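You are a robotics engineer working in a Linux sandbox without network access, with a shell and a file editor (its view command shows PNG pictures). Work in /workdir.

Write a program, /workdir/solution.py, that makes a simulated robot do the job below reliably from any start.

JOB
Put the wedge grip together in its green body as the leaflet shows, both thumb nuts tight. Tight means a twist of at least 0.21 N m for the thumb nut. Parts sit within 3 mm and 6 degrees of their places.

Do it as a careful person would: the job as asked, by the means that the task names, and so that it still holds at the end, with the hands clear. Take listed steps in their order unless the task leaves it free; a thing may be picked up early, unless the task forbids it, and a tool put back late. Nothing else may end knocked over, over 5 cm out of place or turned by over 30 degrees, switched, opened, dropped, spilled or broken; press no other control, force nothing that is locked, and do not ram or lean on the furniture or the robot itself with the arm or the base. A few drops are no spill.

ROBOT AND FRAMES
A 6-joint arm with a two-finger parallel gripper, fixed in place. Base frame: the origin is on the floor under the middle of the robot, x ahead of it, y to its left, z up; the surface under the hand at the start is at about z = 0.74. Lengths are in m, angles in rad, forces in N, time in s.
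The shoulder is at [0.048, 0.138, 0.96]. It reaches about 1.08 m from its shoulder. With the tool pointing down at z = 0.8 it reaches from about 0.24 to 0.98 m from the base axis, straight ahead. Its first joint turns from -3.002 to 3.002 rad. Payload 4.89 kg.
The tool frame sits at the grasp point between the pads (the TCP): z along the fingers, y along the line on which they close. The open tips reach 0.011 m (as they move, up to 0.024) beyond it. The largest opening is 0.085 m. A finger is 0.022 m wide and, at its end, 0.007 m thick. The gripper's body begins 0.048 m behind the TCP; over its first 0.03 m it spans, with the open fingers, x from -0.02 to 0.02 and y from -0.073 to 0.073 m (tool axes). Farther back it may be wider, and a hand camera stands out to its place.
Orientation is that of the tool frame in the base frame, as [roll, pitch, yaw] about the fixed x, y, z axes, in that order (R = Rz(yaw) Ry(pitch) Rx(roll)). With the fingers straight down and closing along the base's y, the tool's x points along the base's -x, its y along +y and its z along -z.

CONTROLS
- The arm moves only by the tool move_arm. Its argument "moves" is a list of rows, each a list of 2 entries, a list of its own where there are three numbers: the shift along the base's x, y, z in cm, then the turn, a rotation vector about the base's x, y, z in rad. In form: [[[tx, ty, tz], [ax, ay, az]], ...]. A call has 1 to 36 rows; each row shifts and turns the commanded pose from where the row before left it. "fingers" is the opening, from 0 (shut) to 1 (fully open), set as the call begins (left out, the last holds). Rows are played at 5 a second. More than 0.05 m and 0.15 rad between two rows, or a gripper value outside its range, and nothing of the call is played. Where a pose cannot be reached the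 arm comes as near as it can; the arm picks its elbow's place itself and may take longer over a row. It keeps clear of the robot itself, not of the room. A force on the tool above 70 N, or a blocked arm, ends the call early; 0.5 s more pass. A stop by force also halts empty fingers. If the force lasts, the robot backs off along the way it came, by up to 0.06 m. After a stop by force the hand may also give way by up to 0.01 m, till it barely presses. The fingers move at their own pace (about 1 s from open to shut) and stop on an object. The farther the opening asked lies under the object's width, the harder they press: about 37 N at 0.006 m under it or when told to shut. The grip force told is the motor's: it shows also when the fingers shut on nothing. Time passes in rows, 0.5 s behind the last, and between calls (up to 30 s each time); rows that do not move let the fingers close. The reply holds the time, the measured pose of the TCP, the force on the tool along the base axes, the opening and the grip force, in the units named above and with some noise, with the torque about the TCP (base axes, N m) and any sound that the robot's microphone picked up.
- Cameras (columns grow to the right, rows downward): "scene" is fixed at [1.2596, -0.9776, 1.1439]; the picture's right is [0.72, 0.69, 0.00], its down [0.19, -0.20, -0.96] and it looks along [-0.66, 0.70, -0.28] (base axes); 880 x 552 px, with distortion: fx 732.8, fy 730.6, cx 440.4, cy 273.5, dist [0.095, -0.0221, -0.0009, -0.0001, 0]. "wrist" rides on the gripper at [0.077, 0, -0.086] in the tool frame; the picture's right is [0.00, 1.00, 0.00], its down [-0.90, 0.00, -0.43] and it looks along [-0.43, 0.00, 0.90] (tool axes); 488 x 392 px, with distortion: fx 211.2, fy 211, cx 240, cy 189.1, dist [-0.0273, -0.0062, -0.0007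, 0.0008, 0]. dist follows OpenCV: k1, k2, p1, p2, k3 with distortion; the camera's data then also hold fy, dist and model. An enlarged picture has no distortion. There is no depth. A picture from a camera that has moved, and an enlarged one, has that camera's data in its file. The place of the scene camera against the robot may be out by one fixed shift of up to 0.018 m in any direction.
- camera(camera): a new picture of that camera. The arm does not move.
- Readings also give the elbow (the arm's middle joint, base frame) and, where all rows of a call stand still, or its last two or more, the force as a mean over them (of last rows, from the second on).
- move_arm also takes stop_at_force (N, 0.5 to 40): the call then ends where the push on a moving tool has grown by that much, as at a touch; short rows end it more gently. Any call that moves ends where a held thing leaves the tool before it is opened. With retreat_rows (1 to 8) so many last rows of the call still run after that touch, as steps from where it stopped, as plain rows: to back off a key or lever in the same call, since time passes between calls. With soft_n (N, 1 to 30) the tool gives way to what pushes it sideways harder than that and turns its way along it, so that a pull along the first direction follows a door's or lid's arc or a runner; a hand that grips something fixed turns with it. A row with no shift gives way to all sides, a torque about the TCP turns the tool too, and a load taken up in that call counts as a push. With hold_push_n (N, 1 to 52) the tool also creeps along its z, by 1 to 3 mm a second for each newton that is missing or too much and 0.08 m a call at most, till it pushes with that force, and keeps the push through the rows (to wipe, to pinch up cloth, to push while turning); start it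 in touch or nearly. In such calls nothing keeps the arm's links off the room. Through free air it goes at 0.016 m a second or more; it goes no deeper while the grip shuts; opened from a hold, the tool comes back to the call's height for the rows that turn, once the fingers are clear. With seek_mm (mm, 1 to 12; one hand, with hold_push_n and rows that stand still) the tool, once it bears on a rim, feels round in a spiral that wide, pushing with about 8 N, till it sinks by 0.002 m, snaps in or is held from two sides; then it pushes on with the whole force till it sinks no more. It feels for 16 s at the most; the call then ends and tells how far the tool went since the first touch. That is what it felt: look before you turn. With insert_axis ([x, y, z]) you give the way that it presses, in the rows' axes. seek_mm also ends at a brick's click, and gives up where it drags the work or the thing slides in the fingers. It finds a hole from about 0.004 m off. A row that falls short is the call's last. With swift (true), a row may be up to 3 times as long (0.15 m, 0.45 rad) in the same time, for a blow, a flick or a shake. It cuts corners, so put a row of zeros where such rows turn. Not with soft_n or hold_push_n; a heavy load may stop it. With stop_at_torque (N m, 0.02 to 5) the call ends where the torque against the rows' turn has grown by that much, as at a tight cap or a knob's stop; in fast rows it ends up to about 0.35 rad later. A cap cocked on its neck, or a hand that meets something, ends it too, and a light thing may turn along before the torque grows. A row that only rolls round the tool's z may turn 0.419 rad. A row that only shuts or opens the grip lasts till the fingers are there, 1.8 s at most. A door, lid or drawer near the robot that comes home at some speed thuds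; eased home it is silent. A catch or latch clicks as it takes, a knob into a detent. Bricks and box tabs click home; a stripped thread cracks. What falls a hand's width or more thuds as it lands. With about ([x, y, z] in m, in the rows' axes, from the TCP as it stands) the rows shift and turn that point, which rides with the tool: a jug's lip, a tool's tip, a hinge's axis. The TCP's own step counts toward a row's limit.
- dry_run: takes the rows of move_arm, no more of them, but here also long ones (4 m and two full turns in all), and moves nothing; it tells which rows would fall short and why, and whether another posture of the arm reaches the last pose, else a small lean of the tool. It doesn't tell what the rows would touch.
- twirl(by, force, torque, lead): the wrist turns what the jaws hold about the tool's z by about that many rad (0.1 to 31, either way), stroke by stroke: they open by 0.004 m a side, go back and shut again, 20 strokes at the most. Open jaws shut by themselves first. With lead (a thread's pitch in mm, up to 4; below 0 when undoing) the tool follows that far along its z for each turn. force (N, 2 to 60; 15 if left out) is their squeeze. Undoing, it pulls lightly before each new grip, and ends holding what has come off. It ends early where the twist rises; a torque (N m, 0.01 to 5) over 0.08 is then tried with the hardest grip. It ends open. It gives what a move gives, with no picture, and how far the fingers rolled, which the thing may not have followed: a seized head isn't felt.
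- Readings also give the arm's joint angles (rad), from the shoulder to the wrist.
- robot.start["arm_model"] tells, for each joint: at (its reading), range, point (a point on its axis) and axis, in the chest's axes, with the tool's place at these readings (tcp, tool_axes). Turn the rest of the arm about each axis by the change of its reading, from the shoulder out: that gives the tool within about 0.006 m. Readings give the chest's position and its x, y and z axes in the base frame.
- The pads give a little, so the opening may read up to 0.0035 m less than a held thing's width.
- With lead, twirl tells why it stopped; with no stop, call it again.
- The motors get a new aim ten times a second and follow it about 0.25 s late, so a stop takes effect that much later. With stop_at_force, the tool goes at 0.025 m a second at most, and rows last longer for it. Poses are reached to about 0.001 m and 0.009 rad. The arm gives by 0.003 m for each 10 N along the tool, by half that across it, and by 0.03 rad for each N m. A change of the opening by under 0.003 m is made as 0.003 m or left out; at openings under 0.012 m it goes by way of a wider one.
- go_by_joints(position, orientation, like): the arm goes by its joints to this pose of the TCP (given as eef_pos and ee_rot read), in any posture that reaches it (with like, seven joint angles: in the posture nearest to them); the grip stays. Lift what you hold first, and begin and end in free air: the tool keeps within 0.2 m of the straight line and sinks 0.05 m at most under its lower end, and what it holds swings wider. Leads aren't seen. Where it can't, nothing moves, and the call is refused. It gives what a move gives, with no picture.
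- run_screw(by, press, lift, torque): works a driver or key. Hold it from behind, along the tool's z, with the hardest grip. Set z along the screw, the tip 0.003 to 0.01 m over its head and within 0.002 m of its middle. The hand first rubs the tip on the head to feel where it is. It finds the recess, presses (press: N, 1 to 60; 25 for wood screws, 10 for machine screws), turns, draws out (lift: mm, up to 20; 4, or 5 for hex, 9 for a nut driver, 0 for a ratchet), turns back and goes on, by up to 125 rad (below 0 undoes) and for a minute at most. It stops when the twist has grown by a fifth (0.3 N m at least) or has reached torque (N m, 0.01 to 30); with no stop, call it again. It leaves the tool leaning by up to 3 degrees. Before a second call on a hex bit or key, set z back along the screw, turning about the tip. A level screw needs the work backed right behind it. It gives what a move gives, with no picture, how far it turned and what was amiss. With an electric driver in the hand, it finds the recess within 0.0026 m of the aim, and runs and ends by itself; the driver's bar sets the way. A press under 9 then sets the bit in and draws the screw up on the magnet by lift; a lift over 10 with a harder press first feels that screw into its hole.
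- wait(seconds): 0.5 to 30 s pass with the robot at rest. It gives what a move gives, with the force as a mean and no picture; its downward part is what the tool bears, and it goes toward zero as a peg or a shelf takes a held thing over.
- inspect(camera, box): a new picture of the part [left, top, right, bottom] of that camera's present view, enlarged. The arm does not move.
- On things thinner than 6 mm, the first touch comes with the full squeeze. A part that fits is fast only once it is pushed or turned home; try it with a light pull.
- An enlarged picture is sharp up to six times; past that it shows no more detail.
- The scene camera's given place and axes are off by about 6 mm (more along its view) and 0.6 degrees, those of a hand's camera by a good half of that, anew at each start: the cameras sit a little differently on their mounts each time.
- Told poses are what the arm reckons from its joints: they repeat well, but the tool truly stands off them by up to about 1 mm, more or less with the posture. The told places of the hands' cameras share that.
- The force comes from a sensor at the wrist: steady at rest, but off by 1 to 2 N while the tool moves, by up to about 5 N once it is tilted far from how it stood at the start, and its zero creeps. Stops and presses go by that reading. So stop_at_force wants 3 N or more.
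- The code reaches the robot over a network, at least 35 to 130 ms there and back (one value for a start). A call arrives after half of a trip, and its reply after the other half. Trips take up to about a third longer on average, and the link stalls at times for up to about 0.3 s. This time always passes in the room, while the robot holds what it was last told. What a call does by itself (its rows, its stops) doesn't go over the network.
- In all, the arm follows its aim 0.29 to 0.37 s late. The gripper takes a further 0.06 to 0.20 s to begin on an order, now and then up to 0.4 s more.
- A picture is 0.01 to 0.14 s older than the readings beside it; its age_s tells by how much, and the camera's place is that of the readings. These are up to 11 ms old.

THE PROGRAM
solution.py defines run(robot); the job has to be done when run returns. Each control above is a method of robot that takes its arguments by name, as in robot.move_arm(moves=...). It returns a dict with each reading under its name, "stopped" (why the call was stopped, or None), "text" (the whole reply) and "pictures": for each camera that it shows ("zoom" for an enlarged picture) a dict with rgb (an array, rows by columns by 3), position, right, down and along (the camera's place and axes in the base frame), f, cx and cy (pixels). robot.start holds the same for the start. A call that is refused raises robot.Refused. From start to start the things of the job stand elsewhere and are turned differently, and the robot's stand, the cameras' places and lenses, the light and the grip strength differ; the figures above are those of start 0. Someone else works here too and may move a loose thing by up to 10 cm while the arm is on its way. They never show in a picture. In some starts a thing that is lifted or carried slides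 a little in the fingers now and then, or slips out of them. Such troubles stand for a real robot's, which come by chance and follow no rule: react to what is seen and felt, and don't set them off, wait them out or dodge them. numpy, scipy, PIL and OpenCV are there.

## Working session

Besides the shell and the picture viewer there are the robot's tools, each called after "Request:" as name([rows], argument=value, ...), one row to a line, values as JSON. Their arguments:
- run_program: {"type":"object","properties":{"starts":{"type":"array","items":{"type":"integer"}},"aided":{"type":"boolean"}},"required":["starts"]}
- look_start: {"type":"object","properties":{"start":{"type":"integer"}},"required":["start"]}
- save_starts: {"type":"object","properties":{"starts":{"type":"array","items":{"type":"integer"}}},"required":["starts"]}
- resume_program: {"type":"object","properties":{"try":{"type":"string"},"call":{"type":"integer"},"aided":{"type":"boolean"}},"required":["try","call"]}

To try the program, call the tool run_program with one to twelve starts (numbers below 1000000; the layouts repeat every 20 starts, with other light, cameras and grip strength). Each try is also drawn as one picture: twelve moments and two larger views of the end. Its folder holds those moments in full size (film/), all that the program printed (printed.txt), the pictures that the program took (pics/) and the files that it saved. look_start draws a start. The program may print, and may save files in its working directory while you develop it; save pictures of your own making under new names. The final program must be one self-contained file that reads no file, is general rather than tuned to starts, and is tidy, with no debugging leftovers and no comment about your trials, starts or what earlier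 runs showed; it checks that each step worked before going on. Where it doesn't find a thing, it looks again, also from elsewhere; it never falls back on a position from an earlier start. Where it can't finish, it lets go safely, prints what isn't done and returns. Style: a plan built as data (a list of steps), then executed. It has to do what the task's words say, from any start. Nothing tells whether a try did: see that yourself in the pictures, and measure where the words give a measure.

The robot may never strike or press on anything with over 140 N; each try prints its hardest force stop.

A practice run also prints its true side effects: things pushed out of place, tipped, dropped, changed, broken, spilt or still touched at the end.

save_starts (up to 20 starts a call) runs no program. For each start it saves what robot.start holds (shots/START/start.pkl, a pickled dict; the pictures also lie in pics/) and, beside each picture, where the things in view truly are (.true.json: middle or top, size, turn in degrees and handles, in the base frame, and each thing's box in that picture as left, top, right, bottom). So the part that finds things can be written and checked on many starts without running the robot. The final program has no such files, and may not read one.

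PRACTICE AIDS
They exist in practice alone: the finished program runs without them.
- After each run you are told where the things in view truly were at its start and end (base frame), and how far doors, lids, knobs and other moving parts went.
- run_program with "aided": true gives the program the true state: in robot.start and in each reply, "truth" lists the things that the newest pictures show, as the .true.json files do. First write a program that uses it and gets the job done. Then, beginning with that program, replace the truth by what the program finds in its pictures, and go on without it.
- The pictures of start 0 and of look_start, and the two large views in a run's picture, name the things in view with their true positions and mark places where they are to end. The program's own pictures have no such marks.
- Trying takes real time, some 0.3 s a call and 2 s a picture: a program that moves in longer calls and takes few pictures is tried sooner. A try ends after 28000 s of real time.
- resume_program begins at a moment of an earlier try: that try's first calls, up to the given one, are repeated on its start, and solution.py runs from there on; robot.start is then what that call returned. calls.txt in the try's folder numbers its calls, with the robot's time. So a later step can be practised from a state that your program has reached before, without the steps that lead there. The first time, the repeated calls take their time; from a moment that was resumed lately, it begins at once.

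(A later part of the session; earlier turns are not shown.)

```bash
cd /workdir; cat src/60_grasp.py
```

```text
# ---------------------------------------------------------------- choosing grasps

HOVER = pose((0, 0, -0.06))  # from where the tool comes in to a grasp
LIFT = 0.04                  # how far a part is raised before it is carried
BERTH = 2 * MM               # the least room round the arm's links
WEAK = 1.6                   # the cost from which a grasp is too poor to trust

# A grasp on a part at start, with the openings before it and after it, that brings the part to end: its seat or not.
Move = collections.namedtuple("Move", "cost start grasp opening end release seats")


def effort(move, part):
    """What it takes to bring a part to its seat, beginning with this move; parts without one come last, by lot."""
    if move is None:
        return 100 + np.random.random()
    return move.cost + (0 if move.seats else 2 + 4 * np.linalg.norm(part.middle - move.end[:3, 3]))


class Planner:
    """Chooses how to take a part: straight to its seat if it can be, else to a free spot to take it anew."""

    def __init__(self, arm, room):
        self.arm, self.room, self.failed = arm, room, []

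    def strain(self, part, T, grasp, widest=0.007):
        """The cost of having the hand round a part that is at T, and the opening to use; no room costs infinity."""
        tool, things = T @ grasp.pose, self.room.things(part)
        q = self.arm.joints(tool) if tool[2, 2] < -0.3 else None
        if q is None or self.arm.arm_gap(tool, things) < BERTH:
            return np.inf, None
        links = min(self.arm.arm_gap(S, things) for S in (tool, tool @ HOVER, shifted(tool, LIFT * EZ)))
        if links <= 0:
            return np.inf, None
        shut = min(self.arm.hand_gap(S, grasp.width, things) for S in (tool, shifted(tool, LIFT * EZ)))
        cost = 0.5 * (1 + tool[2, 2]) + 20 * max(0.03 - links, 0) + 200 * max(0.005 - links, 0)
        cost += max(abs(q[5]) - 2.6, 0) + 0.02 * abs(q[5])
        cost += self.room.brush(tool) + sum(alike(tool, S, 0.012, 0.2) for S in self.failed)
        best = np.inf, None
        for spare in (widest, 0.004, 0.0025) if shut > 0.3 * MM else ():
            opening = min(grasp.width + 2 * spare, OPEN)
            gap = min(shut, self.arm.hand_gap(tool, opening, things), self.arm.hand_gap(tool @ HOVER, opening, things))
            tight = 100 * (widest - spare) + 300 * max(0.003 - gap, 0)
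            if (gap > 0.3 * MM and cost + tight < best[0]
                    and self.arm.hand_gap(tool, opening, [Thing(part.shape, T)]) > 0):
                best = cost + tight, opening
        return best

    def easiest(self, part, poses, grasp, widest=0.007):
        """Of these poses of the part: the least strain, the pose that has it, and the opening."""
        tried = [(*self.strain(part, T, grasp, widest), T) for T in poses]
        cost, opening, T = min(tried, key=lambda item: item[0])
        return cost, T, opening

    def direct(self, part, T, seat):
        """The best move that takes the part from T into its seat; None if there is none."""
        moves, same = [], [pose(R=S) for S in part.kind.same]
        for grasp in part.kind.holds:
            first, start, opening = self.easiest(part, [T @ S for S in same], grasp)
            if first < np.inf:
                second, end, release = self.easiest(part, [seat @ S for S in same], grasp, 0.004)
                moves.append(Move(grasp.cost + first + second, start, grasp, opening, end, release, True))
        return min((move for move in moves if move.cost < np.inf), key=lambda move: move.cost, default=None)

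    def free_spot(self, part):
        """The spot before the body that has most room round it and is easy to reach."""
        things = [t for t in self.room.things(part) if t not in self.room.boards.values()]
        spots = [(x, y, 0) for x in (-0.08, -0.04, 0, 0.04, 0.08) for y in (-0.13, -0.16, -0.2)]

        def merit(spot):
            over = self.room.eyes.station(spot, 0.15, np.arctan2(spot[1], spot[0]) + np.pi, 0.5)
            edges = min([t.gap(spot[None] + 4 * MM * EZ) for t in self.room.boards.values()] + [0.06])
            return (min(min(t.gap(spot[None] + 0.02 * EZ) for t in things), 0.09) + edges
                    + 2 * min(self.arm.arm_gap(shifted(over, 0.03 * unit(spot * [1, 1, 0])), things), 0.03)
                    - 0.05 * np.linalg.norm(spot[:2]))
        return max(apply(self.room.body.T, spots), key=merit)

    def picks(self, kind, T, choices, ups):
        """The grasps that might take a part from T and lay it down with one of these sides up, the likeliest first."""
        options, poses = [], np.reshape([grasp.pose for grasp in choices], (-1, 4, 4))
        for S in [S for S in kind.same if S[2, 2] > 0][:kind.spins]:
            start = T @ pose(R=S)
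            tools = start @ poses
            for up in ups:
                there = up @ S @ poses[:, :3, :3]
                fair = ((np.maximum(tools[:, 2, 2], there[:, 2]) < -0.4)
                        & (np.abs(tools[:, 2, 1]) < 0.45) & (np.abs(there[:, 1]) < 0.3))
                laid = kind.resting(Rotation.align_vectors([EZ], [S.T @ up])[0].as_matrix(), self.arm.table * EZ)
                options += [(choices[i].cost + 0.5 * (2 + tools[i, 2, 2] + there[i, 2]), start, choices[i], laid)
                            for i in np.nonzero(fair)[0]]
        for least, start, grasp, laid in sorted(options, key=lambda option: option[0]):
            if min(self.arm.hand_gap(S @ grasp.pose, grasp.width, []) for S in (start, laid)) > 0.3 * MM:
                yield least, start, grasp, laid[:3, :3]

    def onward(self, part, T, seat):
        """The cost of taking a part anew from T, on its way to the seat."""
        count, nearer, _ = part.kind.regrasps(T, seat)
        if count == 0:
            move = self.direct(part, T, seat)
            return 4 if move is None else move.cost
        picks = self.picks(part.kind, T, part.kind.pinch_grasps, nearer)
        costs = ((grasp.cost, self.strain(part, start, grasp)[0]) for _, start, grasp, _ in picks)
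        return next((hold + strain + (hold > WEAK) for hold, strain in costs if strain < 1.5), 4.5)

    def carry_over(self, part, seat, choices, ups, spot):
        """The best move, by one of these grasps, that lays the part at a spot with one of these sides up; or None."""
        best, ends, heading = Move(np.inf, *[None] * 6), {}, np.arctan2(spot[1], spot[0])
        for least, start, grasp, R in self.picks(part.kind, part.T, choices, ups):
            if least > best.cost - 0.15:
                break
            first, opening = self.strain(part, start, grasp)
            if grasp.cost + first < best.cost - 0.2:
                if R.tobytes() not in ends:
                    poses = [part.kind.resting(rot((heading + k * np.pi / 4) * EZ) @ R, spot) for k in range(8)]
                    as_now = np.array([alike(part.kind.likest(T, part.T), part.T, 0.03, 0.3) for T in poses])
                    later = np.array([self.onward(part, T, seat) for T in poses]) + 5 * as_now
                    ends[R.tobytes()] = list(zip(poses, later - later.min()))
                for end, later in ends[R.tobytes()]:
                    second, release = self.strain(part, end, grasp)
                    if grasp.cost + first + second + later < best.cost:
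                        best = Move(grasp.cost + first + second + later, start, grasp, opening, end, release, False)
        return best if best.cost < np.inf else None

    def choose(self, part, seat):
        """The next move for a part that is to end in this seat; None if it cannot be taken."""
        kind, move = part.kind, self.direct(part, part.T, seat)
        least = np.inf if move is None else move.cost
        if least < 2.5:
            return move
        _, nearer, up = kind.regrasps(part.T, seat)
        spot = self.free_spot(part)
        turning = next(self.picks(kind, part.T, kind.pinch_grasps, nearer), [0])[0]
        delay = max(1.2, 2 * turning - 0.6) if np.linalg.norm(part.middle[:2] - spot[:2]) > 0.04 else 4
        for skew, ups, handicap in ((False, nearer, 0.5), (False, [up], delay), (True, [up], delay)):
            if least > handicap + 1:
                choices = kind.skew_grasps(tuple(up)) if skew else kind.pinch_grasps
                other = self.carry_over(part, seat, choices, ups, spot)
                if other is not None and other.cost + handicap < least:
                    move, least = other, other.cost + handicap
        return move

    def drag(self, part):
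        """Where to lay the shut finger tips on a part to draw it toward the free spot, and the shift; or None."""
        arm, things = self.arm, self.room.things(part)
        heights = part.shape.corners @ part.kind.levelled(part.T[:3, :3])[2]
        top = apply(part.T, part.shape.corners[heights > heights.max() - 0.1 * MM])
        heading, options = np.arctan2(*(part.middle - arm.foot)[1::-1]), []

        def room(tool):
            return min(arm.arm_gap(tool, things), arm.hand_gap(tool, 0, things), 0.008)

        for share in (0.15, 0.3, 0.45, 0.6, 0.7, 0.8, 0.9):
            for swing, tilt, side in itertools.product((0.1, -0.2, 0.3, -0.5, 0.5), (0.3, 0.5, 0.65, 0.77), (1, -1)):
                R = rot((heading + swing) * EZ) @ rot((np.pi - tilt) * EY) @ np.diag((side, side, 1))
                for corner in top[::len(top) // 8 + 1]:
                    tool = pose(top.mean(0) + share * (corner - top.mean(0)) - R @ (side * 0.011, 0, tip(0)), R)
                    options.append((room(tool) - 0.002 * tilt, tool))
            tool = max(options, key=lambda option: option[0])[1]
            if room(tool) > BERTH + MM:
                break
        way = unit((self.free_spot(part) - part.middle) * [1, 1, 0])
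        for length, angle in itertools.product((0.05, 0.025), (0, 0.3, -0.3, 0.6, -0.6, 1, -1)):
            shifts = np.outer((0.25, 0.5, 0.75, 1), length * rot(angle * EZ) @ way)
            loads = [Thing(part.shape, shifted(part.T, shift + 3 * MM * EZ)) for shift in shifts]
            if (min(room(shifted(tool, shift)) for shift in (0, *shifts)) > BERTH
                    and min(arm.load_gap(load, things) for load in loads) > -MM):
                return tool, shifts[-1]
        return None

    def again(self, part, seat, move):
        """The same move for a part that has been seen more exactly, or another if that one won't do."""
        start = part.kind.likest(part.T, move.start)
        cost, opening = self.strain(part, start, move.grasp)
        if cost < move.cost + 0.3 and angle_between(start, move.start) < 0.35:
            return move._replace(start=start, opening=opening)
        return self.choose(part, seat)
```

Request:
run_program(starts=[4000,4001,4002,4003,4004,4005,4006,4007,4008,4009,4010,4011], aided=false)

```text
start 4000: the program ran to its end; ended at 1017 s after 373 calls; force stops 0; side effects: none; picture: runs/043_start4000/film.png
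truly, at the start (base frame, m): pusher block middle [0.538, -0.658, 0.757], turned 17.0 degrees; jaw carrier middle [0.589, -0.563, 0.765], turned -88.0 degrees; toothed jaw middle [0.765, -0.528, 0.759], turned 28.0 degrees; jaw carrier middle [0.49, -0.193, 0.757], turned -106.0 degrees; toothed jaw middle [0.411, -0.489, 0.759], turned 159.0 degrees; guide pin middle [0.5, -0.055, 0.773], turned 90.0 degrees; keeper plate middle [0.672, -0.045, 0.76], turned -90.0 degrees; guide pin middle [0.5, 0.005, 0.773], turned 90.0 degrees; keeper plate middle [0.598, -0.045, 0.76], turned 90.0 degrees; thumb nut middle [0.66, 0.065, 0.758], turned 90.0 degrees; thumb nut middle [0.596, 0.082, 0.758], turned 50.0 degrees; wedge grip leaflet middle [0.339, -0.206, 0.873], turned 92.0 degrees; grip body middle [0.599, -0.25, 0.774], turned 90.0 degrees; jaw board middle [0.599, -0.505, 0.744], turned 92.0 degrees
truly, at the end (base frame, m): pusher block middle [0.569, -0.249, 0.773], turned -90.0 degrees; jaw carrier middle [0.61, -0.285, 0.773], turned -90.0 degrees; toothed jaw middle [0.61, -0.264, 0.779], turned -90.0 degrees; jaw carrier middle [0.61, -0.216, 0.773], turned 90.0 degrees; toothed jaw middle [0.61, -0.236, 0.779], turned 90.0 degrees; guide pin middle [0.61, -0.282, 0.781], turned 31.0 degrees; keeper plate middle [0.61, -0.309, 0.793], turned -90.0 degrees; guide pin middle [0.61, -0.218, 0.781], turned 16.0 degrees; keeper plate middle [0.61, -0.191, 0.793], turned 90.0 degrees; thumb nut middle [0.61, -0.172, 0.806], turned -12.0 degrees; thumb nut middle [0.61, -0.328, 0.806], turned -82.0 degrees; grip body middle [0.599, -0.25, 0.774], turned 90.0 degrees; wedge grip leaflet middle [0.34, -0.207, 0.873], turned 91.0 degrees; jaw board middle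 [0.599, -0.505, 0.744], turned 92.0 degrees; pin board middle [0.59, 0.005, 0.754], turned 90.0 degrees
the wedge grip is together

start 4001: the program ran to its end; ended at 880 s after 316 calls; force stops 0; side effects: none; picture: runs/043_start4001/film.png
truly, at the start (base frame, m): pusher block middle [0.774, -0.042, 0.757], turned -31.0 degrees; jaw carrier middle [0.887, 0.086, 0.765], turned -38.0 degrees; toothed jaw middle [0.868, 0.017, 0.767], turned -162.0 degrees; jaw carrier middle [0.9, 0.237, 0.765], turned -8.0 degrees; toothed jaw middle [0.823, 0.053, 0.767], turned -99.0 degrees; guide pin middle [0.463, 0.385, 0.773], turned 135.0 degrees; keeper plate middle [0.578, 0.514, 0.76], turned -45.0 degrees; guide pin middle [0.421, 0.428, 0.773], turned 135.0 degrees; keeper plate middle [0.525, 0.462, 0.76], turned 135.0 degrees; thumb nut middle [0.512, 0.567, 0.758], turned 161.0 degrees; thumb nut middle [0.428, 0.52, 0.758], turned 135.0 degrees; wedge grip leaflet middle [0.47, 0.138, 0.873], turned 136.0 degrees; pin board middle [0.484, 0.492, 0.754], turned 135.0 degrees; blue t-shirt middle [0.286, 0.617, 0.79], its own corners (two of the hem, then the upper outer ends) [[0.325, 0.519, 0.746], [0.316, 0.553, 0.745], [0.383, 0.577, 0.774], [0.372, 0.569, 0.748]], the middle of its top edge [0.262, 0.671, 0.825], 12% lying open; grip body middle [0.671, 0.318, 0.774], turned 135.0 degrees; laundry tub middle [0.288, 0.624, 0.78], turned 135.0 degrees
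truly, at the end (base frame, m): pusher block middle [0.65, 0.297, 0.773], turned -45.0 degrees; jaw carrier middle [0.703, 0.3, 0.773], turned -45.0 degrees; toothed jaw middle [0.669, 0.336, 0.779], turned 135.0 degrees; jaw carrier middle [0.654, 0.35, 0.773], turned 135.0 degrees; toothed jaw middle [0.689, 0.315, 0.779], turned -45.0 degrees; guide pin middle [0.657, 0.348, 0.781], turned 63.0 degrees; keeper plate middle [0.721, 0.284, 0.793], turned -45.0 degrees; guide pin middle [0.702, 0.302, 0.781], turned 60.0 degrees; keeper plate middle [0.637, 0.367, 0.793], turned 135.0 degrees; thumb nut middle [0.624, 0.381, 0.806], turned 133.0 degrees; thumb nut middle [0.734, 0.27, 0.806], turned 42.0 degrees; grip body middle [0.671, 0.318, 0.774], turned 135.0 degrees; wedge grip leaflet middle [0.47, 0.138, 0.873], turned 136.0 degrees; jaw board middle [0.849, 0.131, 0.744], turned 142.0 degrees; pin board middle [0.484, 0.492, 0.754], turned 135.0 degrees
the wedge grip is together

start 4002: the program ran to its end; ended at 987 s after 369 calls; force stops 0; side effects: none; picture: runs/043_start4002/film.png
truly, at the start (base frame, m): pusher block middle [0.517, -0.286, 0.75], turned -176.0 degrees; jaw carrier middle [0.578, -0.463, 0.765], turned -90.0 degrees; toothed jaw middle [0.402, -0.391, 0.759], turned 98.0 degrees; jaw carrier middle [0.675, -0.388, 0.765], turned -74.0 degrees; toothed jaw middle [0.612, -0.576, 0.759], turned 103.0 degrees; guide pin middle [0.5, 0.045, 0.773], turned 90.0 degrees; keeper plate middle [0.672, 0.055, 0.76], turned -90.0 degrees; guide pin middle [0.5, 0.105, 0.773], turned 90.0 degrees; keeper plate middle [0.598, 0.055, 0.76], turned 90.0 degrees; thumb nut middle [0.645, 0.177, 0.758], turned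 -102.0 degrees; thumb nut middle [0.564, 0.181, 0.758], turned 103.0 degrees; grip body middle [0.599, -0.15, 0.774], turned 90.0 degrees; wedge grip leaflet middle [0.331, -0.121, 0.873], turned 92.0 degrees; pin board middle [0.59, 0.105, 0.754], turned 90.0 degrees; blue t-shirt middle [0.539, 0.334, 0.79], its own corners (two of the hem, then the upper outer ends) [[0.497, 0.238, 0.746], [0.515, 0.268, 0.745], [0.579, 0.237, 0.774], [0.565, 0.239, 0.748]], the middle of its top edge [0.56, 0.39, 0.825], 12% lying open; laundry tub middle [0.545, 0.338, 0.78], turned 90.0 degrees
truly, at the end (base frame, m): pusher block middle [0.569, -0.15, 0.773], turned -90.0 degrees; jaw carrier middle [0.61, -0.185, 0.773], turned -91.0 degrees; toothed jaw middle [0.611, -0.165, 0.779], turned -91.0 degrees; jaw carrier middle [0.609, -0.116, 0.773], turned 90.0 degrees; toothed jaw middle [0.609, -0.137, 0.779], turned 90.0 degrees; guide pin middle [0.609, -0.118, 0.781], turned 12.0 degrees; keeper plate middle [0.611, -0.209, 0.793], turned -90.0 degrees; guide pin middle [0.61, -0.182, 0.781], turned 1.0 degrees; keeper plate middle [0.61, -0.091, 0.793], turned 90.0 degrees; thumb nut middle [0.61, -0.072, 0.806], turned 139.0 degrees; thumb nut middle [0.61, -0.228, 0.806], turned -38.0 degrees; grip body middle [0.6, -0.15, 0.774], turned 90.0 degrees; wedge grip leaflet middle [0.337, -0.121, 0.873], turned 91.0 degrees; pin board middle [0.59, 0.105, 0.754], turned 90.0 degrees; jaw board middle [0.59, -0.405, 0.744], turned 90.0 degrees
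the wedge grip is together

start 4003: the program ran to its end; ended at 1153 s after 450 calls; force stops 0; side effects: none; picture: runs/043_start4003/film.png
truly, at the start (base frame, m): pusher block middle [0.688, 0.196, 0.765], turned 124.0 degrees; jaw carrier middle [0.786, 0.118, 0.765], turned -56.0 degrees; toothed jaw middle [0.576, 0.206, 0.759], turned -139.0 degrees; jaw carrier middle [0.942, 0.172, 0.759], turned 47.0 degrees; toothed jaw middle [0.798, 0.223, 0.767], turned -75.0 degrees; guide pin middle [0.357, 0.421, 0.773], turned 135.0 degrees; keeper plate middle [0.471, 0.55, 0.76], turned -45.0 degrees; guide pin middle [0.315, 0.463, 0.773], turned 135.0 degrees; keeper plate middle [0.419, 0.497, 0.76], turned 135.0 degrees; thumb nut middle [0.394, 0.605, 0.758], turned 116.0 degrees; thumb nut middle [0.329, 0.567, 0.758], turned 91.0 degrees; blue t-shirt middle [0.18, 0.652, 0.79], its own corners (two of the hem, then the upper outer ends) [[0.219, 0.555, 0.746], [0.21, 0.589, 0.745], [0.277, 0.612, 0.774], [0.266, 0.604, 0.748]], the middle of its top edge [0.155, 0.707, 0.825], 12% lying open; laundry tub middle [0.182, 0.66, 0.78], turned 135.0 degrees; pin board middle [0.378, 0.527, 0.754], turned 135.0 degrees
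truly, at the end (base frame, m): pusher block middle [0.544, 0.332, 0.773], turned 135.0 degrees; jaw carrier middle [0.598, 0.336, 0.773], turned -45.0 degrees; toothed jaw middle [0.583, 0.351, 0.779], turned -46.0 degrees; jaw carrier middle [0.548, 0.386, 0.773], turned 134.0 degrees; toothed jaw middle [0.562, 0.371, 0.779], turned 134.0 degrees; guide pin middle [0.596, 0.338, 0.781], turned 46.0 degrees; keeper plate middle [0.615, 0.319, 0.793], turned -45.0 degrees; guide pin middle [0.55, 0.384, 0.781], turned 43.0 degrees; keeper plate middle [0.531, 0.403, 0.793], turned 135.0 degrees; thumb nut middle [0.518, 0.416, 0.806], turned 26.0 degrees; thumb nut middle [0.628, 0.306, 0.806], turned 22.0 degrees; grip body middle [0.565, 0.353, 0.774], turned 135.0 degrees; wedge grip leaflet middle [0.371, 0.171, 0.873], turned 134.0 degrees; pin board middle [0.378, 0.527, 0.754], turned 135.0 degrees; jaw board middle [0.764, 0.173, 0.744], turned 124.0 degrees
right jaw carrier: the jaw carrier has left the fingers
right jaw carrier: the arm was stopped on its way (stopped in row 5: the held thing left the tool; the commanded pose is now the measured one)
right jaw carrier: the arm was stopped on its way (stopped in row 34: the held thing left the tool; the commanded pose is now the measured one)
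left thumb nut: the fingers shut to 0.000 m on the thumb nut
left thumb nut: the thumb nut was not where it had been seen
the wedge grip is together

start 4004: the program ran to its end; ended at 963 s after 361 calls; force stops 0; side effects: none; picture: runs/043_start4004/film.png
truly, at the start (base frame, m): pusher block middle [0.618, 0.222, 0.757], turned 116.0 degrees; jaw carrier middle [0.842, 0.117, 0.765], turned -45.0 degrees; toothed jaw middle [0.872, 0.028, 0.759], turned 26.0 degrees; jaw carrier middle [0.859, 0.241, 0.765], turned 108.0 degrees; toothed jaw middle [0.607, -0.041, 0.759], turned 53.0 degrees; guide pin middle [0.428, 0.421, 0.773], turned 135.0 degrees; keeper plate middle [0.542, 0.55, 0.76], turned -45.0 degrees; guide pin middle [0.385, 0.463, 0.773], turned 135.0 degrees; keeper plate middle [0.49, 0.497, 0.76], turned 135.0 degrees; thumb nut middle [0.44, 0.613, 0.758], turned 17.0 degrees; thumb nut middle [0.392, 0.555, 0.758], turned 135.0 degrees; wedge grip leaflet middle [0.443, 0.168, 0.873], turned 133.0 degrees; pin board middle [0.449, 0.527, 0.754], turned 135.0 degrees; blue t-shirt middle [0.251, 0.652, 0.79], its own corners (two of the hem, then the upper outer ends) [[0.289, 0.555, 0.746], [0.28, 0.589, 0.745], [0.347, 0.612, 0.774], [0.337, 0.604, 0.748]], the middle of its top edge [0.226, 0.707, 0.825], 12% lying open; laundry tub middle [0.252, 0.66, 0.78], turned 135.0 degrees; grip body middle [0.636, 0.353, 0.774], turned 135.0 degrees
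truly, at the end (base frame, m): pusher block middle [0.614, 0.332, 0.773], turned 135.0 degrees; jaw carrier middle [0.668, 0.336, 0.773], turned -45.0 degrees; toothed jaw middle [0.633, 0.371, 0.779], turned 135.0 degrees; jaw carrier middle [0.619, 0.386, 0.773], turned 135.0 degrees; toothed jaw middle [0.654, 0.351, 0.779], turned -46.0 degrees; guide pin middle [0.666, 0.338, 0.781], turned 60.0 degrees; keeper plate middle [0.685, 0.319, 0.793], turned -45.0 degrees; guide pin middle [0.621, 0.384, 0.781], turned 45.0 degrees; keeper plate middle [0.602, 0.402, 0.793], turned 135.0 degrees; thumb nut middle [0.699, 0.306, 0.806], turned -122.0 degrees; thumb nut middle [0.588, 0.416, 0.806], turned 39.0 degrees; grip body middle [0.636, 0.353, 0.774], turned 135.0 degrees; wedge grip leaflet middle [0.443, 0.168, 0.873], turned 133.0 degrees; pin board middle [0.449, 0.527, 0.754], turned 135.0 degrees; jaw board middle [0.81, 0.166, 0.744], turned 135.0 degrees
left thumb nut: the fingers shut to 0.000 m on the thumb nut
left thumb nut: the thumb nut was not where it had been seen
the wedge grip is together

start 4005: the program ran to its end; ended at 1038 s after 389 calls; force stops 0; side effects: none; picture: runs/043_start4005/film.png
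truly, at the start (base frame, m): pusher block middle [0.86, 0.3, 0.765], turned -149.0 degrees; jaw carrier middle [0.842, 0.188, 0.765], turned -45.0 degrees; toothed jaw middle [1.024, 0.297, 0.759], turned 165.0 degrees; jaw carrier middle [0.936, 0.381, 0.757], turned 113.0 degrees; toothed jaw middle [0.702, 0.101, 0.759], turned -135.0 degrees; guide pin middle [0.428, 0.492, 0.773], turned 135.0 degrees; keeper plate middle [0.542, 0.62, 0.76], turned -45.0 degrees; guide pin middle [0.385, 0.534, 0.773], turned 135.0 degrees; keeper plate middle [0.49, 0.568, 0.76], turned 135.0 degrees; thumb nut middle [0.416, 0.675, 0.758], turned 60.0 degrees; thumb nut middle [0.392, 0.626, 0.758], turned 135.0 degrees; pin board middle [0.449, 0.598, 0.754], turned 135.0 degrees; blue t-shirt middle [0.251, 0.723, 0.79], its own corners (two of the hem, then the upper outer ends) [[0.289, 0.626, 0.746], [0.28, 0.659, 0.745], [0.347, 0.683, 0.774], [0.337, 0.675, 0.748]], the middle of its top edge [0.226, 0.777, 0.825], 12% lying open; wedge grip leaflet middle [0.469, 0.229, 0.873], turned 133.0 degrees; laundry tub middle [0.252, 0.73, 0.78], turned 135.0 degrees; grip body middle [0.636, 0.424, 0.774], turned 135.0 degrees
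truly, at the end (base frame, m): pusher block middle [0.614, 0.402, 0.773], turned 135.0 degrees; jaw carrier middle [0.668, 0.407, 0.773], turned -45.0 degrees; toothed jaw middle [0.654, 0.421, 0.779], turned -45.0 degrees; jaw carrier middle [0.619, 0.457, 0.773], turned 135.0 degrees; toothed jaw middle [0.634, 0.442, 0.779], turned 135.0 degrees; guide pin middle [0.666, 0.409, 0.781], turned 47.0 degrees; keeper plate middle [0.685, 0.39, 0.793], turned -45.0 degrees; guide pin middle [0.621, 0.455, 0.781], turned 44.0 degrees; keeper plate middle [0.602, 0.473, 0.793], turned 134.0 degrees; thumb nut middle [0.699, 0.376, 0.806], turned -81.0 degrees; thumb nut middle [0.588, 0.487, 0.806], turned 61.0 degrees; grip body middle [0.636, 0.424, 0.774], turned 135.0 degrees; wedge grip leaflet middle [0.469, 0.229, 0.873], turned 133.0 degrees; pin board middle [0.449, 0.598, 0.754], turned 135.0 degrees; jaw board middle [0.81, 0.237, 0.744], turned 135.0 degrees
right jaw carrier: the arm was stopped on its way (stopped in row 10: the held thing left the tool; the commanded pose is now the measured one)
the wedge grip is together

start 4006: the program ran to its end; ended at 1043 s after 379 calls; force stops 0; side effects: none; picture: runs/043_start4006/film.png
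truly, at the start (base frame, m): pusher block middle [0.347, -0.551, 0.757], turned 85.0 degrees; jaw carrier middle [0.574, -0.577, 0.765], turned -92.0 degrees; toothed jaw middle [0.533, -0.467, 0.767], turned 154.0 degrees; jaw carrier middle [0.731, -0.51, 0.762], turned -17.0 degrees; toothed jaw middle [0.745, -0.636, 0.759], turned 134.0 degrees; guide pin middle [0.5, -0.055, 0.773], turned 90.0 degrees; keeper plate middle [0.672, -0.045, 0.76], turned -90.0 degrees; guide pin middle [0.5, 0.005, 0.773], turned 90.0 degrees; keeper plate middle [0.598, -0.045, 0.76], turned 90.0 degrees; thumb nut middle [0.66, 0.065, 0.758], turned 90.0 degrees; thumb nut middle [0.611, 0.065, 0.758], turned -147.0 degrees; wedge grip leaflet middle [0.345, -0.27, 0.873], turned 89.0 degrees; grip body middle [0.599, -0.25, 0.774], turned 90.0 degrees; jaw board middle [0.588, -0.519, 0.744], turned 88.0 degrees
truly, at the end (base frame, m): pusher block middle [0.569, -0.25, 0.773], turned 90.0 degrees; jaw carrier middle [0.61, -0.285, 0.773], turned -90.0 degrees; toothed jaw middle [0.611, -0.236, 0.779], turned 90.0 degrees; jaw carrier middle [0.611, -0.216, 0.773], turned 90.0 degrees; toothed jaw middle [0.61, -0.265, 0.779], turned -90.0 degrees; guide pin middle [0.61, -0.282, 0.781], turned 13.0 degrees; keeper plate middle [0.61, -0.309, 0.793], turned -90.0 degrees; guide pin middle [0.611, -0.219, 0.781], turned -163.0 degrees; keeper plate middle [0.61, -0.191, 0.793], turned 90.0 degrees; thumb nut middle [0.61, -0.172, 0.806], turned -13.0 degrees; thumb nut middle [0.61, -0.328, 0.806], turned 99.0 degrees; grip body middle [0.599, -0.25, 0.774], turned 90.0 degrees; wedge grip leaflet middle [0.345, -0.27, 0.873], turned 89.0 degrees; jaw board middle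 [0.588, -0.519, 0.744], turned 88.0 degrees; pin board middle [0.59, 0.005, 0.754], turned 90.0 degrees
right jaw carrier: the jaw carrier was not where it had been seen
the wedge grip is together

start 4007: the program ran to its end; ended at 902 s after 333 calls; force stops 0; side effects: none; picture: runs/043_start4007/film.png
truly, at the start (base frame, m): pusher block middle [0.478, -0.302, 0.765], turned 75.0 degrees; jaw carrier middle [0.566, -0.413, 0.765], turned -93.0 degrees; toothed jaw middle [0.76, -0.322, 0.759], turned 83.0 degrees; jaw carrier middle [0.652, -0.334, 0.765], turned -32.0 degrees; toothed jaw middle [0.628, -0.502, 0.759], turned 129.0 degrees; guide pin middle [0.499, 0.1, 0.773], turned 88.0 degrees; keeper plate middle [0.671, 0.103, 0.76], turned -92.0 degrees; guide pin middle [0.502, 0.16, 0.773], turned 88.0 degrees; keeper plate middle [0.597, 0.106, 0.76], turned 88.0 degrees; thumb nut middle [0.653, 0.179, 0.758], turned 56.0 degrees; thumb nut middle [0.588, 0.234, 0.758], turned -11.0 degrees; grip body middle [0.599, -0.1, 0.774], turned 90.0 degrees; pin board middle [0.592, 0.156, 0.754], turned 88.0 degrees; wedge grip leaflet middle [0.365, -0.135, 0.873], turned 88.0 degrees; blue t-shirt middle [0.539, 0.384, 0.79], its own corners (two of the hem, then the upper outer ends) [[0.497, 0.288, 0.746], [0.515, 0.318, 0.745], [0.579, 0.287, 0.774], [0.565, 0.289, 0.748]], the middle of its top edge [0.56, 0.44, 0.825], 12% lying open
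truly, at the end (base frame, m): pusher block middle [0.569, -0.099, 0.773], turned -90.0 degrees; jaw carrier middle [0.61, -0.135, 0.773], turned -90.0 degrees; toothed jaw middle [0.61, -0.114, 0.779], turned -90.0 degrees; jaw carrier middle [0.61, -0.065, 0.773], turned 90.0 degrees; toothed jaw middle [0.61, -0.086, 0.779], turned 90.0 degrees; guide pin middle [0.61, -0.132, 0.781], turned -3.0 degrees; keeper plate middle [0.609, -0.159, 0.793], turned -90.0 degrees; guide pin middle [0.61, -0.068, 0.781], turned -7.0 degrees; keeper plate middle [0.61, -0.041, 0.793], turned 90.0 degrees; thumb nut middle [0.61, -0.022, 0.806], turned -14.0 degrees; thumb nut middle [0.61, -0.178, 0.806], turned -171.0 degrees; grip body middle [0.599, -0.1, 0.774], turned 90.0 degrees; wedge grip leaflet middle [0.365, -0.135, 0.873], turned 88.0 degrees; pin board middle [0.592, 0.156, 0.754], turned 88.0 degrees; jaw board middle [0.58, -0.356, 0.744], turned 87.0 degrees
the wedge grip is together

start 4008: the program ran to its end; ended at 1021 s after 384 calls; force stops 0; side effects: none; picture: runs/043_start4008/film.png
truly, at the start (base frame, m): pusher block middle [0.667, -0.586, 0.762], turned 115.0 degrees; jaw carrier middle [0.578, -0.513, 0.765], turned -90.0 degrees; toothed jaw middle [0.573, -0.33, 0.748], turned -97.0 degrees; jaw carrier middle [0.505, -0.635, 0.757], turned -111.0 degrees; toothed jaw middle [0.445, -0.365, 0.748], turned 111.0 degrees; guide pin middle [0.5, -0.005, 0.773], turned 90.0 degrees; keeper plate middle [0.672, 0.005, 0.76], turned -90.0 degrees; guide pin middle [0.5, 0.055, 0.773], turned 90.0 degrees; keeper plate middle [0.598, 0.005, 0.76], turned 90.0 degrees; thumb nut middle [0.644, 0.123, 0.758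], turned -163.0 degrees; thumb nut middle [0.57, 0.115, 0.758], turned 90.0 degrees; wedge grip leaflet middle [0.328, -0.196, 0.873], turned 89.0 degrees; jaw board middle [0.59, -0.455, 0.744], turned 90.0 degrees
truly, at the end (base frame, m): pusher block middle [0.569, -0.2, 0.773], turned 90.0 degrees; jaw carrier middle [0.61, -0.235, 0.773], turned -90.0 degrees; toothed jaw middle [0.61, -0.185, 0.779], turned 90.0 degrees; jaw carrier middle [0.61, -0.165, 0.773], turned 90.0 degrees; toothed jaw middle [0.61, -0.215, 0.779], turned -90.0 degrees; guide pin middle [0.611, -0.168, 0.781], turned 18.0 degrees; keeper plate middle [0.611, -0.259, 0.793], turned -90.0 degrees; guide pin middle [0.611, -0.232, 0.781], turned 15.0 degrees; keeper plate middle [0.61, -0.141, 0.793], turned 90.0 degrees; thumb nut middle [0.61, -0.278, 0.806], turned -172.0 degrees; thumb nut middle [0.61, -0.122, 0.806], turned -13.0 degrees; grip body middle [0.599, -0.2, 0.774], turned 90.0 degrees; wedge grip leaflet middle [0.331, -0.197, 0.873], turned 88.0 degrees; jaw board middle [0.59, -0.455, 0.744], turned 90.0 degrees; pin board middle [0.59, 0.055, 0.754], turned 90.0 degrees
pusher block: there is no clear way for the pusher block
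the wedge grip is together

start 4009: the program ran to its end; ended at 933 s after 347 calls; force stops 0; side effects: none; picture: runs/043_start4009/film.png
truly, at the start (base frame, m): pusher block middle [0.747, 0.222, 0.765], turned -107.0 degrees; jaw carrier middle [0.877, 0.152, 0.765], turned -45.0 degrees; toothed jaw middle [0.924, 0.28, 0.767], turned -162.0 degrees; jaw carrier middle [0.936, 0.052, 0.757], turned -166.0 degrees; toothed jaw middle [0.802, 0.123, 0.767], turned 71.0 degrees; guide pin middle [0.463, 0.456, 0.773], turned 135.0 degrees; keeper plate middle [0.578, 0.585, 0.76], turned -45.0 degrees; guide pin middle [0.421, 0.499, 0.773], turned 135.0 degrees; keeper plate middle [0.525, 0.532, 0.76], turned 135.0 degrees; thumb nut middle [0.491, 0.654, 0.758], turned 135.0 degrees; thumb nut middle [0.428, 0.59, 0.758], turned 135.0 degrees; blue t-shirt middle [0.286, 0.688, 0.79], its own corners (two of the hem, then the upper outer ends) [[0.325, 0.59, 0.746], [0.316, 0.624, 0.745], [0.383, 0.648, 0.774], [0.372, 0.639, 0.748]], the middle of its top edge [0.262, 0.742, 0.825], 12% lying open; laundry tub middle [0.288, 0.695, 0.78], turned 135.0 degrees; pin board middle [0.484, 0.562, 0.754], turned 135.0 degrees
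truly, at the end (base frame, m): pusher block middle [0.65, 0.367, 0.773], turned 135.0 degrees; jaw carrier middle [0.704, 0.371, 0.773], turned -45.0 degrees; toothed jaw middle [0.69, 0.386, 0.779], turned -45.0 degrees; jaw carrier middle [0.654, 0.421, 0.773], turned 135.0 degrees; toothed jaw middle [0.669, 0.407, 0.779], turned 135.0 degrees; guide pin middle [0.656, 0.419, 0.781], turned 55.0 degrees; keeper plate middle [0.72, 0.354, 0.793], turned -45.0 degrees; guide pin middle [0.702, 0.374, 0.781], turned 46.0 degrees; keeper plate middle [0.637, 0.438, 0.793], turned 135.0 degrees; thumb nut middle [0.624, 0.451, 0.806], turned 42.0 degrees; thumb nut middle [0.734, 0.341, 0.806], turned 151.0 degrees; grip body middle [0.671, 0.389, 0.774], turned 135.0 degrees; wedge grip leaflet middle [0.483, 0.209, 0.873], turned 133.0 degrees; pin board middle [0.484, 0.562, 0.754], turned 135.0 degrees; jaw board middle [0.845, 0.202, 0.744], turned 135.0 degrees
right thumb nut: the thumb nut was not where it had been seen
the wedge grip is together

start 4010: the program ran to its end; ended at 1139 s after 436 calls; force stops 0; side effects: none; picture: runs/043_start4010/film.png
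truly, at the start (base frame, m): pusher block middle [0.679, 0.152, 0.75], turned 39.0 degrees; jaw carrier middle [0.842, 0.046, 0.765], turned -45.0 degrees; toothed jaw middle [0.892, 0.207, 0.765], turned 140.0 degrees; jaw carrier middle [0.918, -0.021, 0.757], turned -6.0 degrees; toothed jaw middle [0.961, 0.187, 0.759], turned -130.0 degrees; guide pin middle [0.428, 0.35, 0.773], turned 135.0 degrees; keeper plate middle [0.542, 0.479, 0.76], turned -45.0 degrees; guide pin middle [0.385, 0.393, 0.773], turned 135.0 degrees; keeper plate middle [0.49, 0.426, 0.76], turned 135.0 degrees; thumb nut middle [0.421, 0.527, 0.758], turned -72.0 degrees; thumb nut middle [0.392, 0.484, 0.758], turned 135.0 degrees; pin board middle [0.449, 0.456, 0.754], turned 135.0 degrees; blue t-shirt middle [0.251, 0.582, 0.79], its own corners (two of the hem, then the upper outer ends) [[0.289, 0.484, 0.746], [0.28, 0.518, 0.745], [0.347, 0.542, 0.774], [0.337, 0.533, 0.748]], the middle of its top edge [0.226, 0.636, 0.825], 12% lying open; laundry tub middle [0.252, 0.589, 0.78], turned 135.0 degrees; wedge grip leaflet middle [0.444, 0.114, 0.873], turned 134.0 degrees; grip body middle [0.636, 0.283, 0.774], turned 135.0 degrees
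truly, at the end (base frame, m): pusher block middle [0.614, 0.261, 0.773], turned -45.0 degrees; jaw carrier middle [0.668, 0.265, 0.773], turned -44.0 degrees; toothed jaw middle [0.633, 0.3, 0.779], turned 135.0 degrees; jaw carrier middle [0.619, 0.314, 0.773], turned 135.0 degrees; toothed jaw middle [0.653, 0.279, 0.779], turned -44.0 degrees; guide pin middle [0.666, 0.267, 0.781], turned 60.0 degrees; keeper plate middle [0.685, 0.248, 0.793], turned -45.0 degrees; guide pin middle [0.621, 0.313, 0.781], turned 61.0 degrees; keeper plate middle [0.602, 0.332, 0.793], turned 135.0 degrees; thumb nut middle [0.699, 0.235, 0.806], turned -56.0 degrees; thumb nut middle [0.588, 0.345, 0.806], turned 36.0 degrees; grip body middle [0.636, 0.283, 0.774], turned 135.0 degrees; wedge grip leaflet middle [0.444, 0.114, 0.873], turned 134.0 degrees; jaw board middle [0.81, 0.096, 0.744], turned 135.0 degrees; pin board middle [0.449, 0.456, 0.754], turned 135.0 degrees
right toothed jaw: the arm was stopped on its way (stopped in row 12: the held thing left the tool; the commanded pose is now the measured one)
the wedge grip is together

start 4011: the program ran to its end; ended at 1055 s after 389 calls; force stops 0; side effects: none; picture: runs/043_start4011/film.png
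truly, at the start (base frame, m): pusher block middle [0.792, 0.15, 0.765], turned 147.0 degrees; jaw carrier middle [0.889, 0.192, 0.765], turned -33.0 degrees; toothed jaw middle [1.009, 0.316, 0.748], turned 60.0 degrees; jaw carrier middle [0.74, 0.061, 0.757], turned 63.0 degrees; toothed jaw middle [0.725, 0.26, 0.748], turned -5.0 degrees; guide pin middle [0.428, 0.492, 0.773], turned 135.0 degrees; keeper plate middle [0.542, 0.62, 0.76], turned -45.0 degrees; guide pin middle [0.385, 0.534, 0.773], turned 135.0 degrees; keeper plate middle [0.49, 0.568, 0.76], turned 135.0 degrees; thumb nut middle [0.471, 0.663, 0.758], turned 65.0 degrees; thumb nut middle [0.392, 0.626, 0.758], turned 135.0 degrees
truly, at the end (base frame, m): pusher block middle [0.615, 0.402, 0.773], turned 135.0 degrees; jaw carrier middle [0.668, 0.407, 0.773], turned -45.0 degrees; toothed jaw middle [0.654, 0.422, 0.779], turned -46.0 degrees; jaw carrier middle [0.619, 0.456, 0.773], turned 135.0 degrees; toothed jaw middle [0.634, 0.442, 0.779], turned 135.0 degrees; guide pin middle [0.666, 0.409, 0.781], turned 43.0 degrees; keeper plate middle [0.685, 0.39, 0.793], turned -45.0 degrees; guide pin middle [0.621, 0.454, 0.781], turned 45.0 degrees; keeper plate middle [0.602, 0.473, 0.793], turned 135.0 degrees; thumb nut middle [0.588, 0.487, 0.806], turned 39.0 degrees; thumb nut middle [0.699, 0.376, 0.806], turned 33.0 degrees; grip body middle [0.636, 0.424, 0.774], turned 135.0 degrees; wedge grip leaflet middle [0.432, 0.265, 0.873], turned 131.0 degrees; pin board middle [0.449, 0.598, 0.754], turned 135.0 degrees; jaw board middle [0.847, 0.234, 0.744], turned 147.0 degrees
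the wedge grip is together
```

View /workdir/runs/043_start4003/film.png

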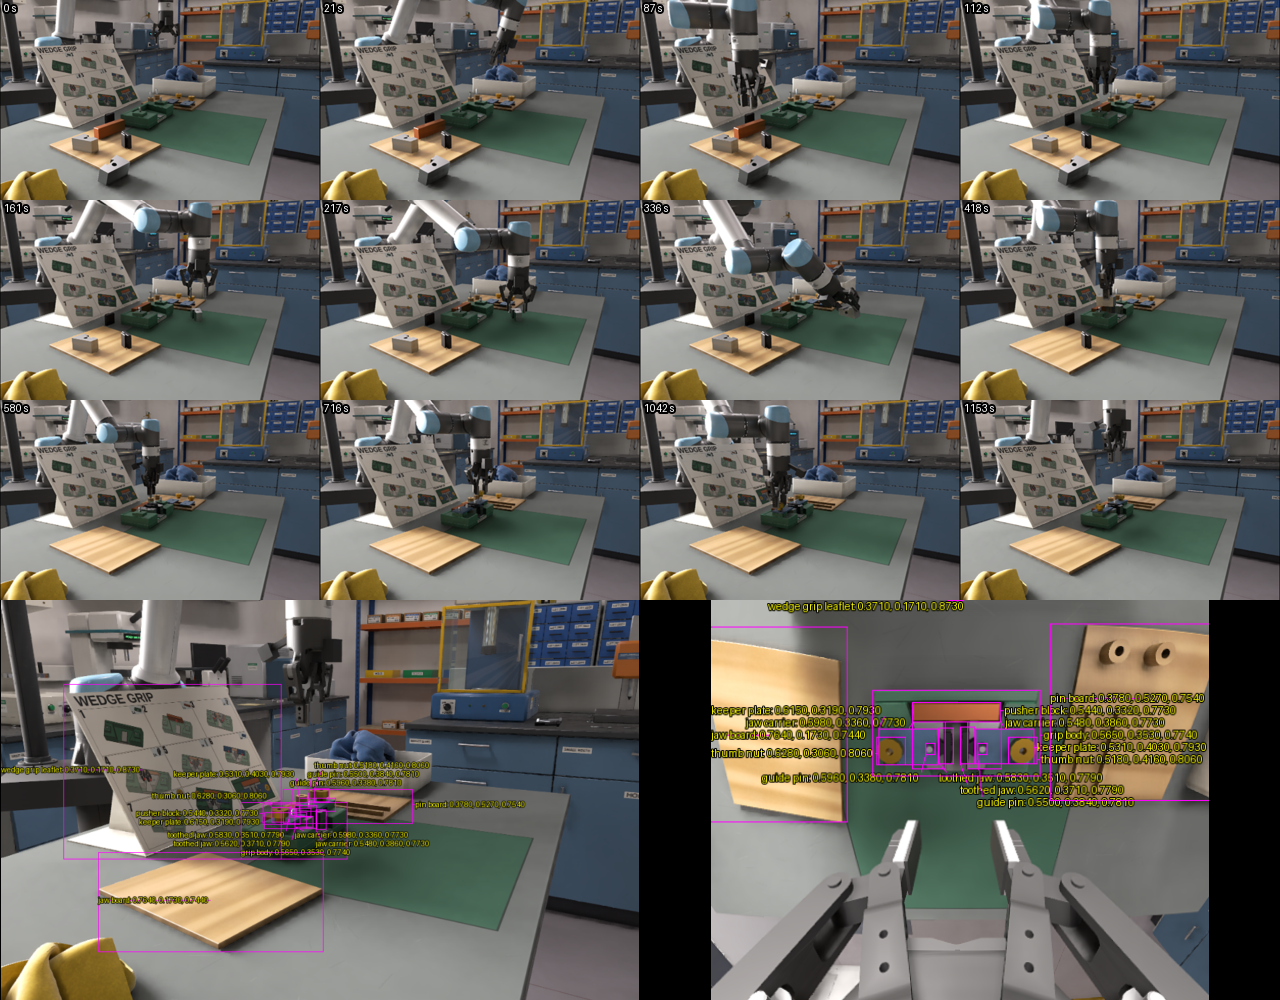

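```bash
cd /workdir; cp solution.py /tmp/final_v2.py; ls runs/043_start4003; for d in runs/043_start40*; do echo $d $(grep -c twirl $d/calls.txt); done; grep twirl runs/043_start4003/calls.txt | cut -c1-260
```

```text
calls.txt
film
film.png
pics
printed.txt
solution.py
runs/043_start4000 6
runs/043_start4001 6
runs/043_start4002 6
runs/043_start4003 6
runs/043_start4004 6
runs/043_start4005 6
runs/043_start4006 6
runs/043_start4007 6
runs/043_start4008 6
runs/043_start4009 6
runs/043_start4010 6
runs/043_start4011 6
387 787.9 s twirl
388 853.0 s twirl
389 888.7 s twirl
442 1041.7 s twirl
443 1105.2 s twirl
444 1141.2 s twirl
```

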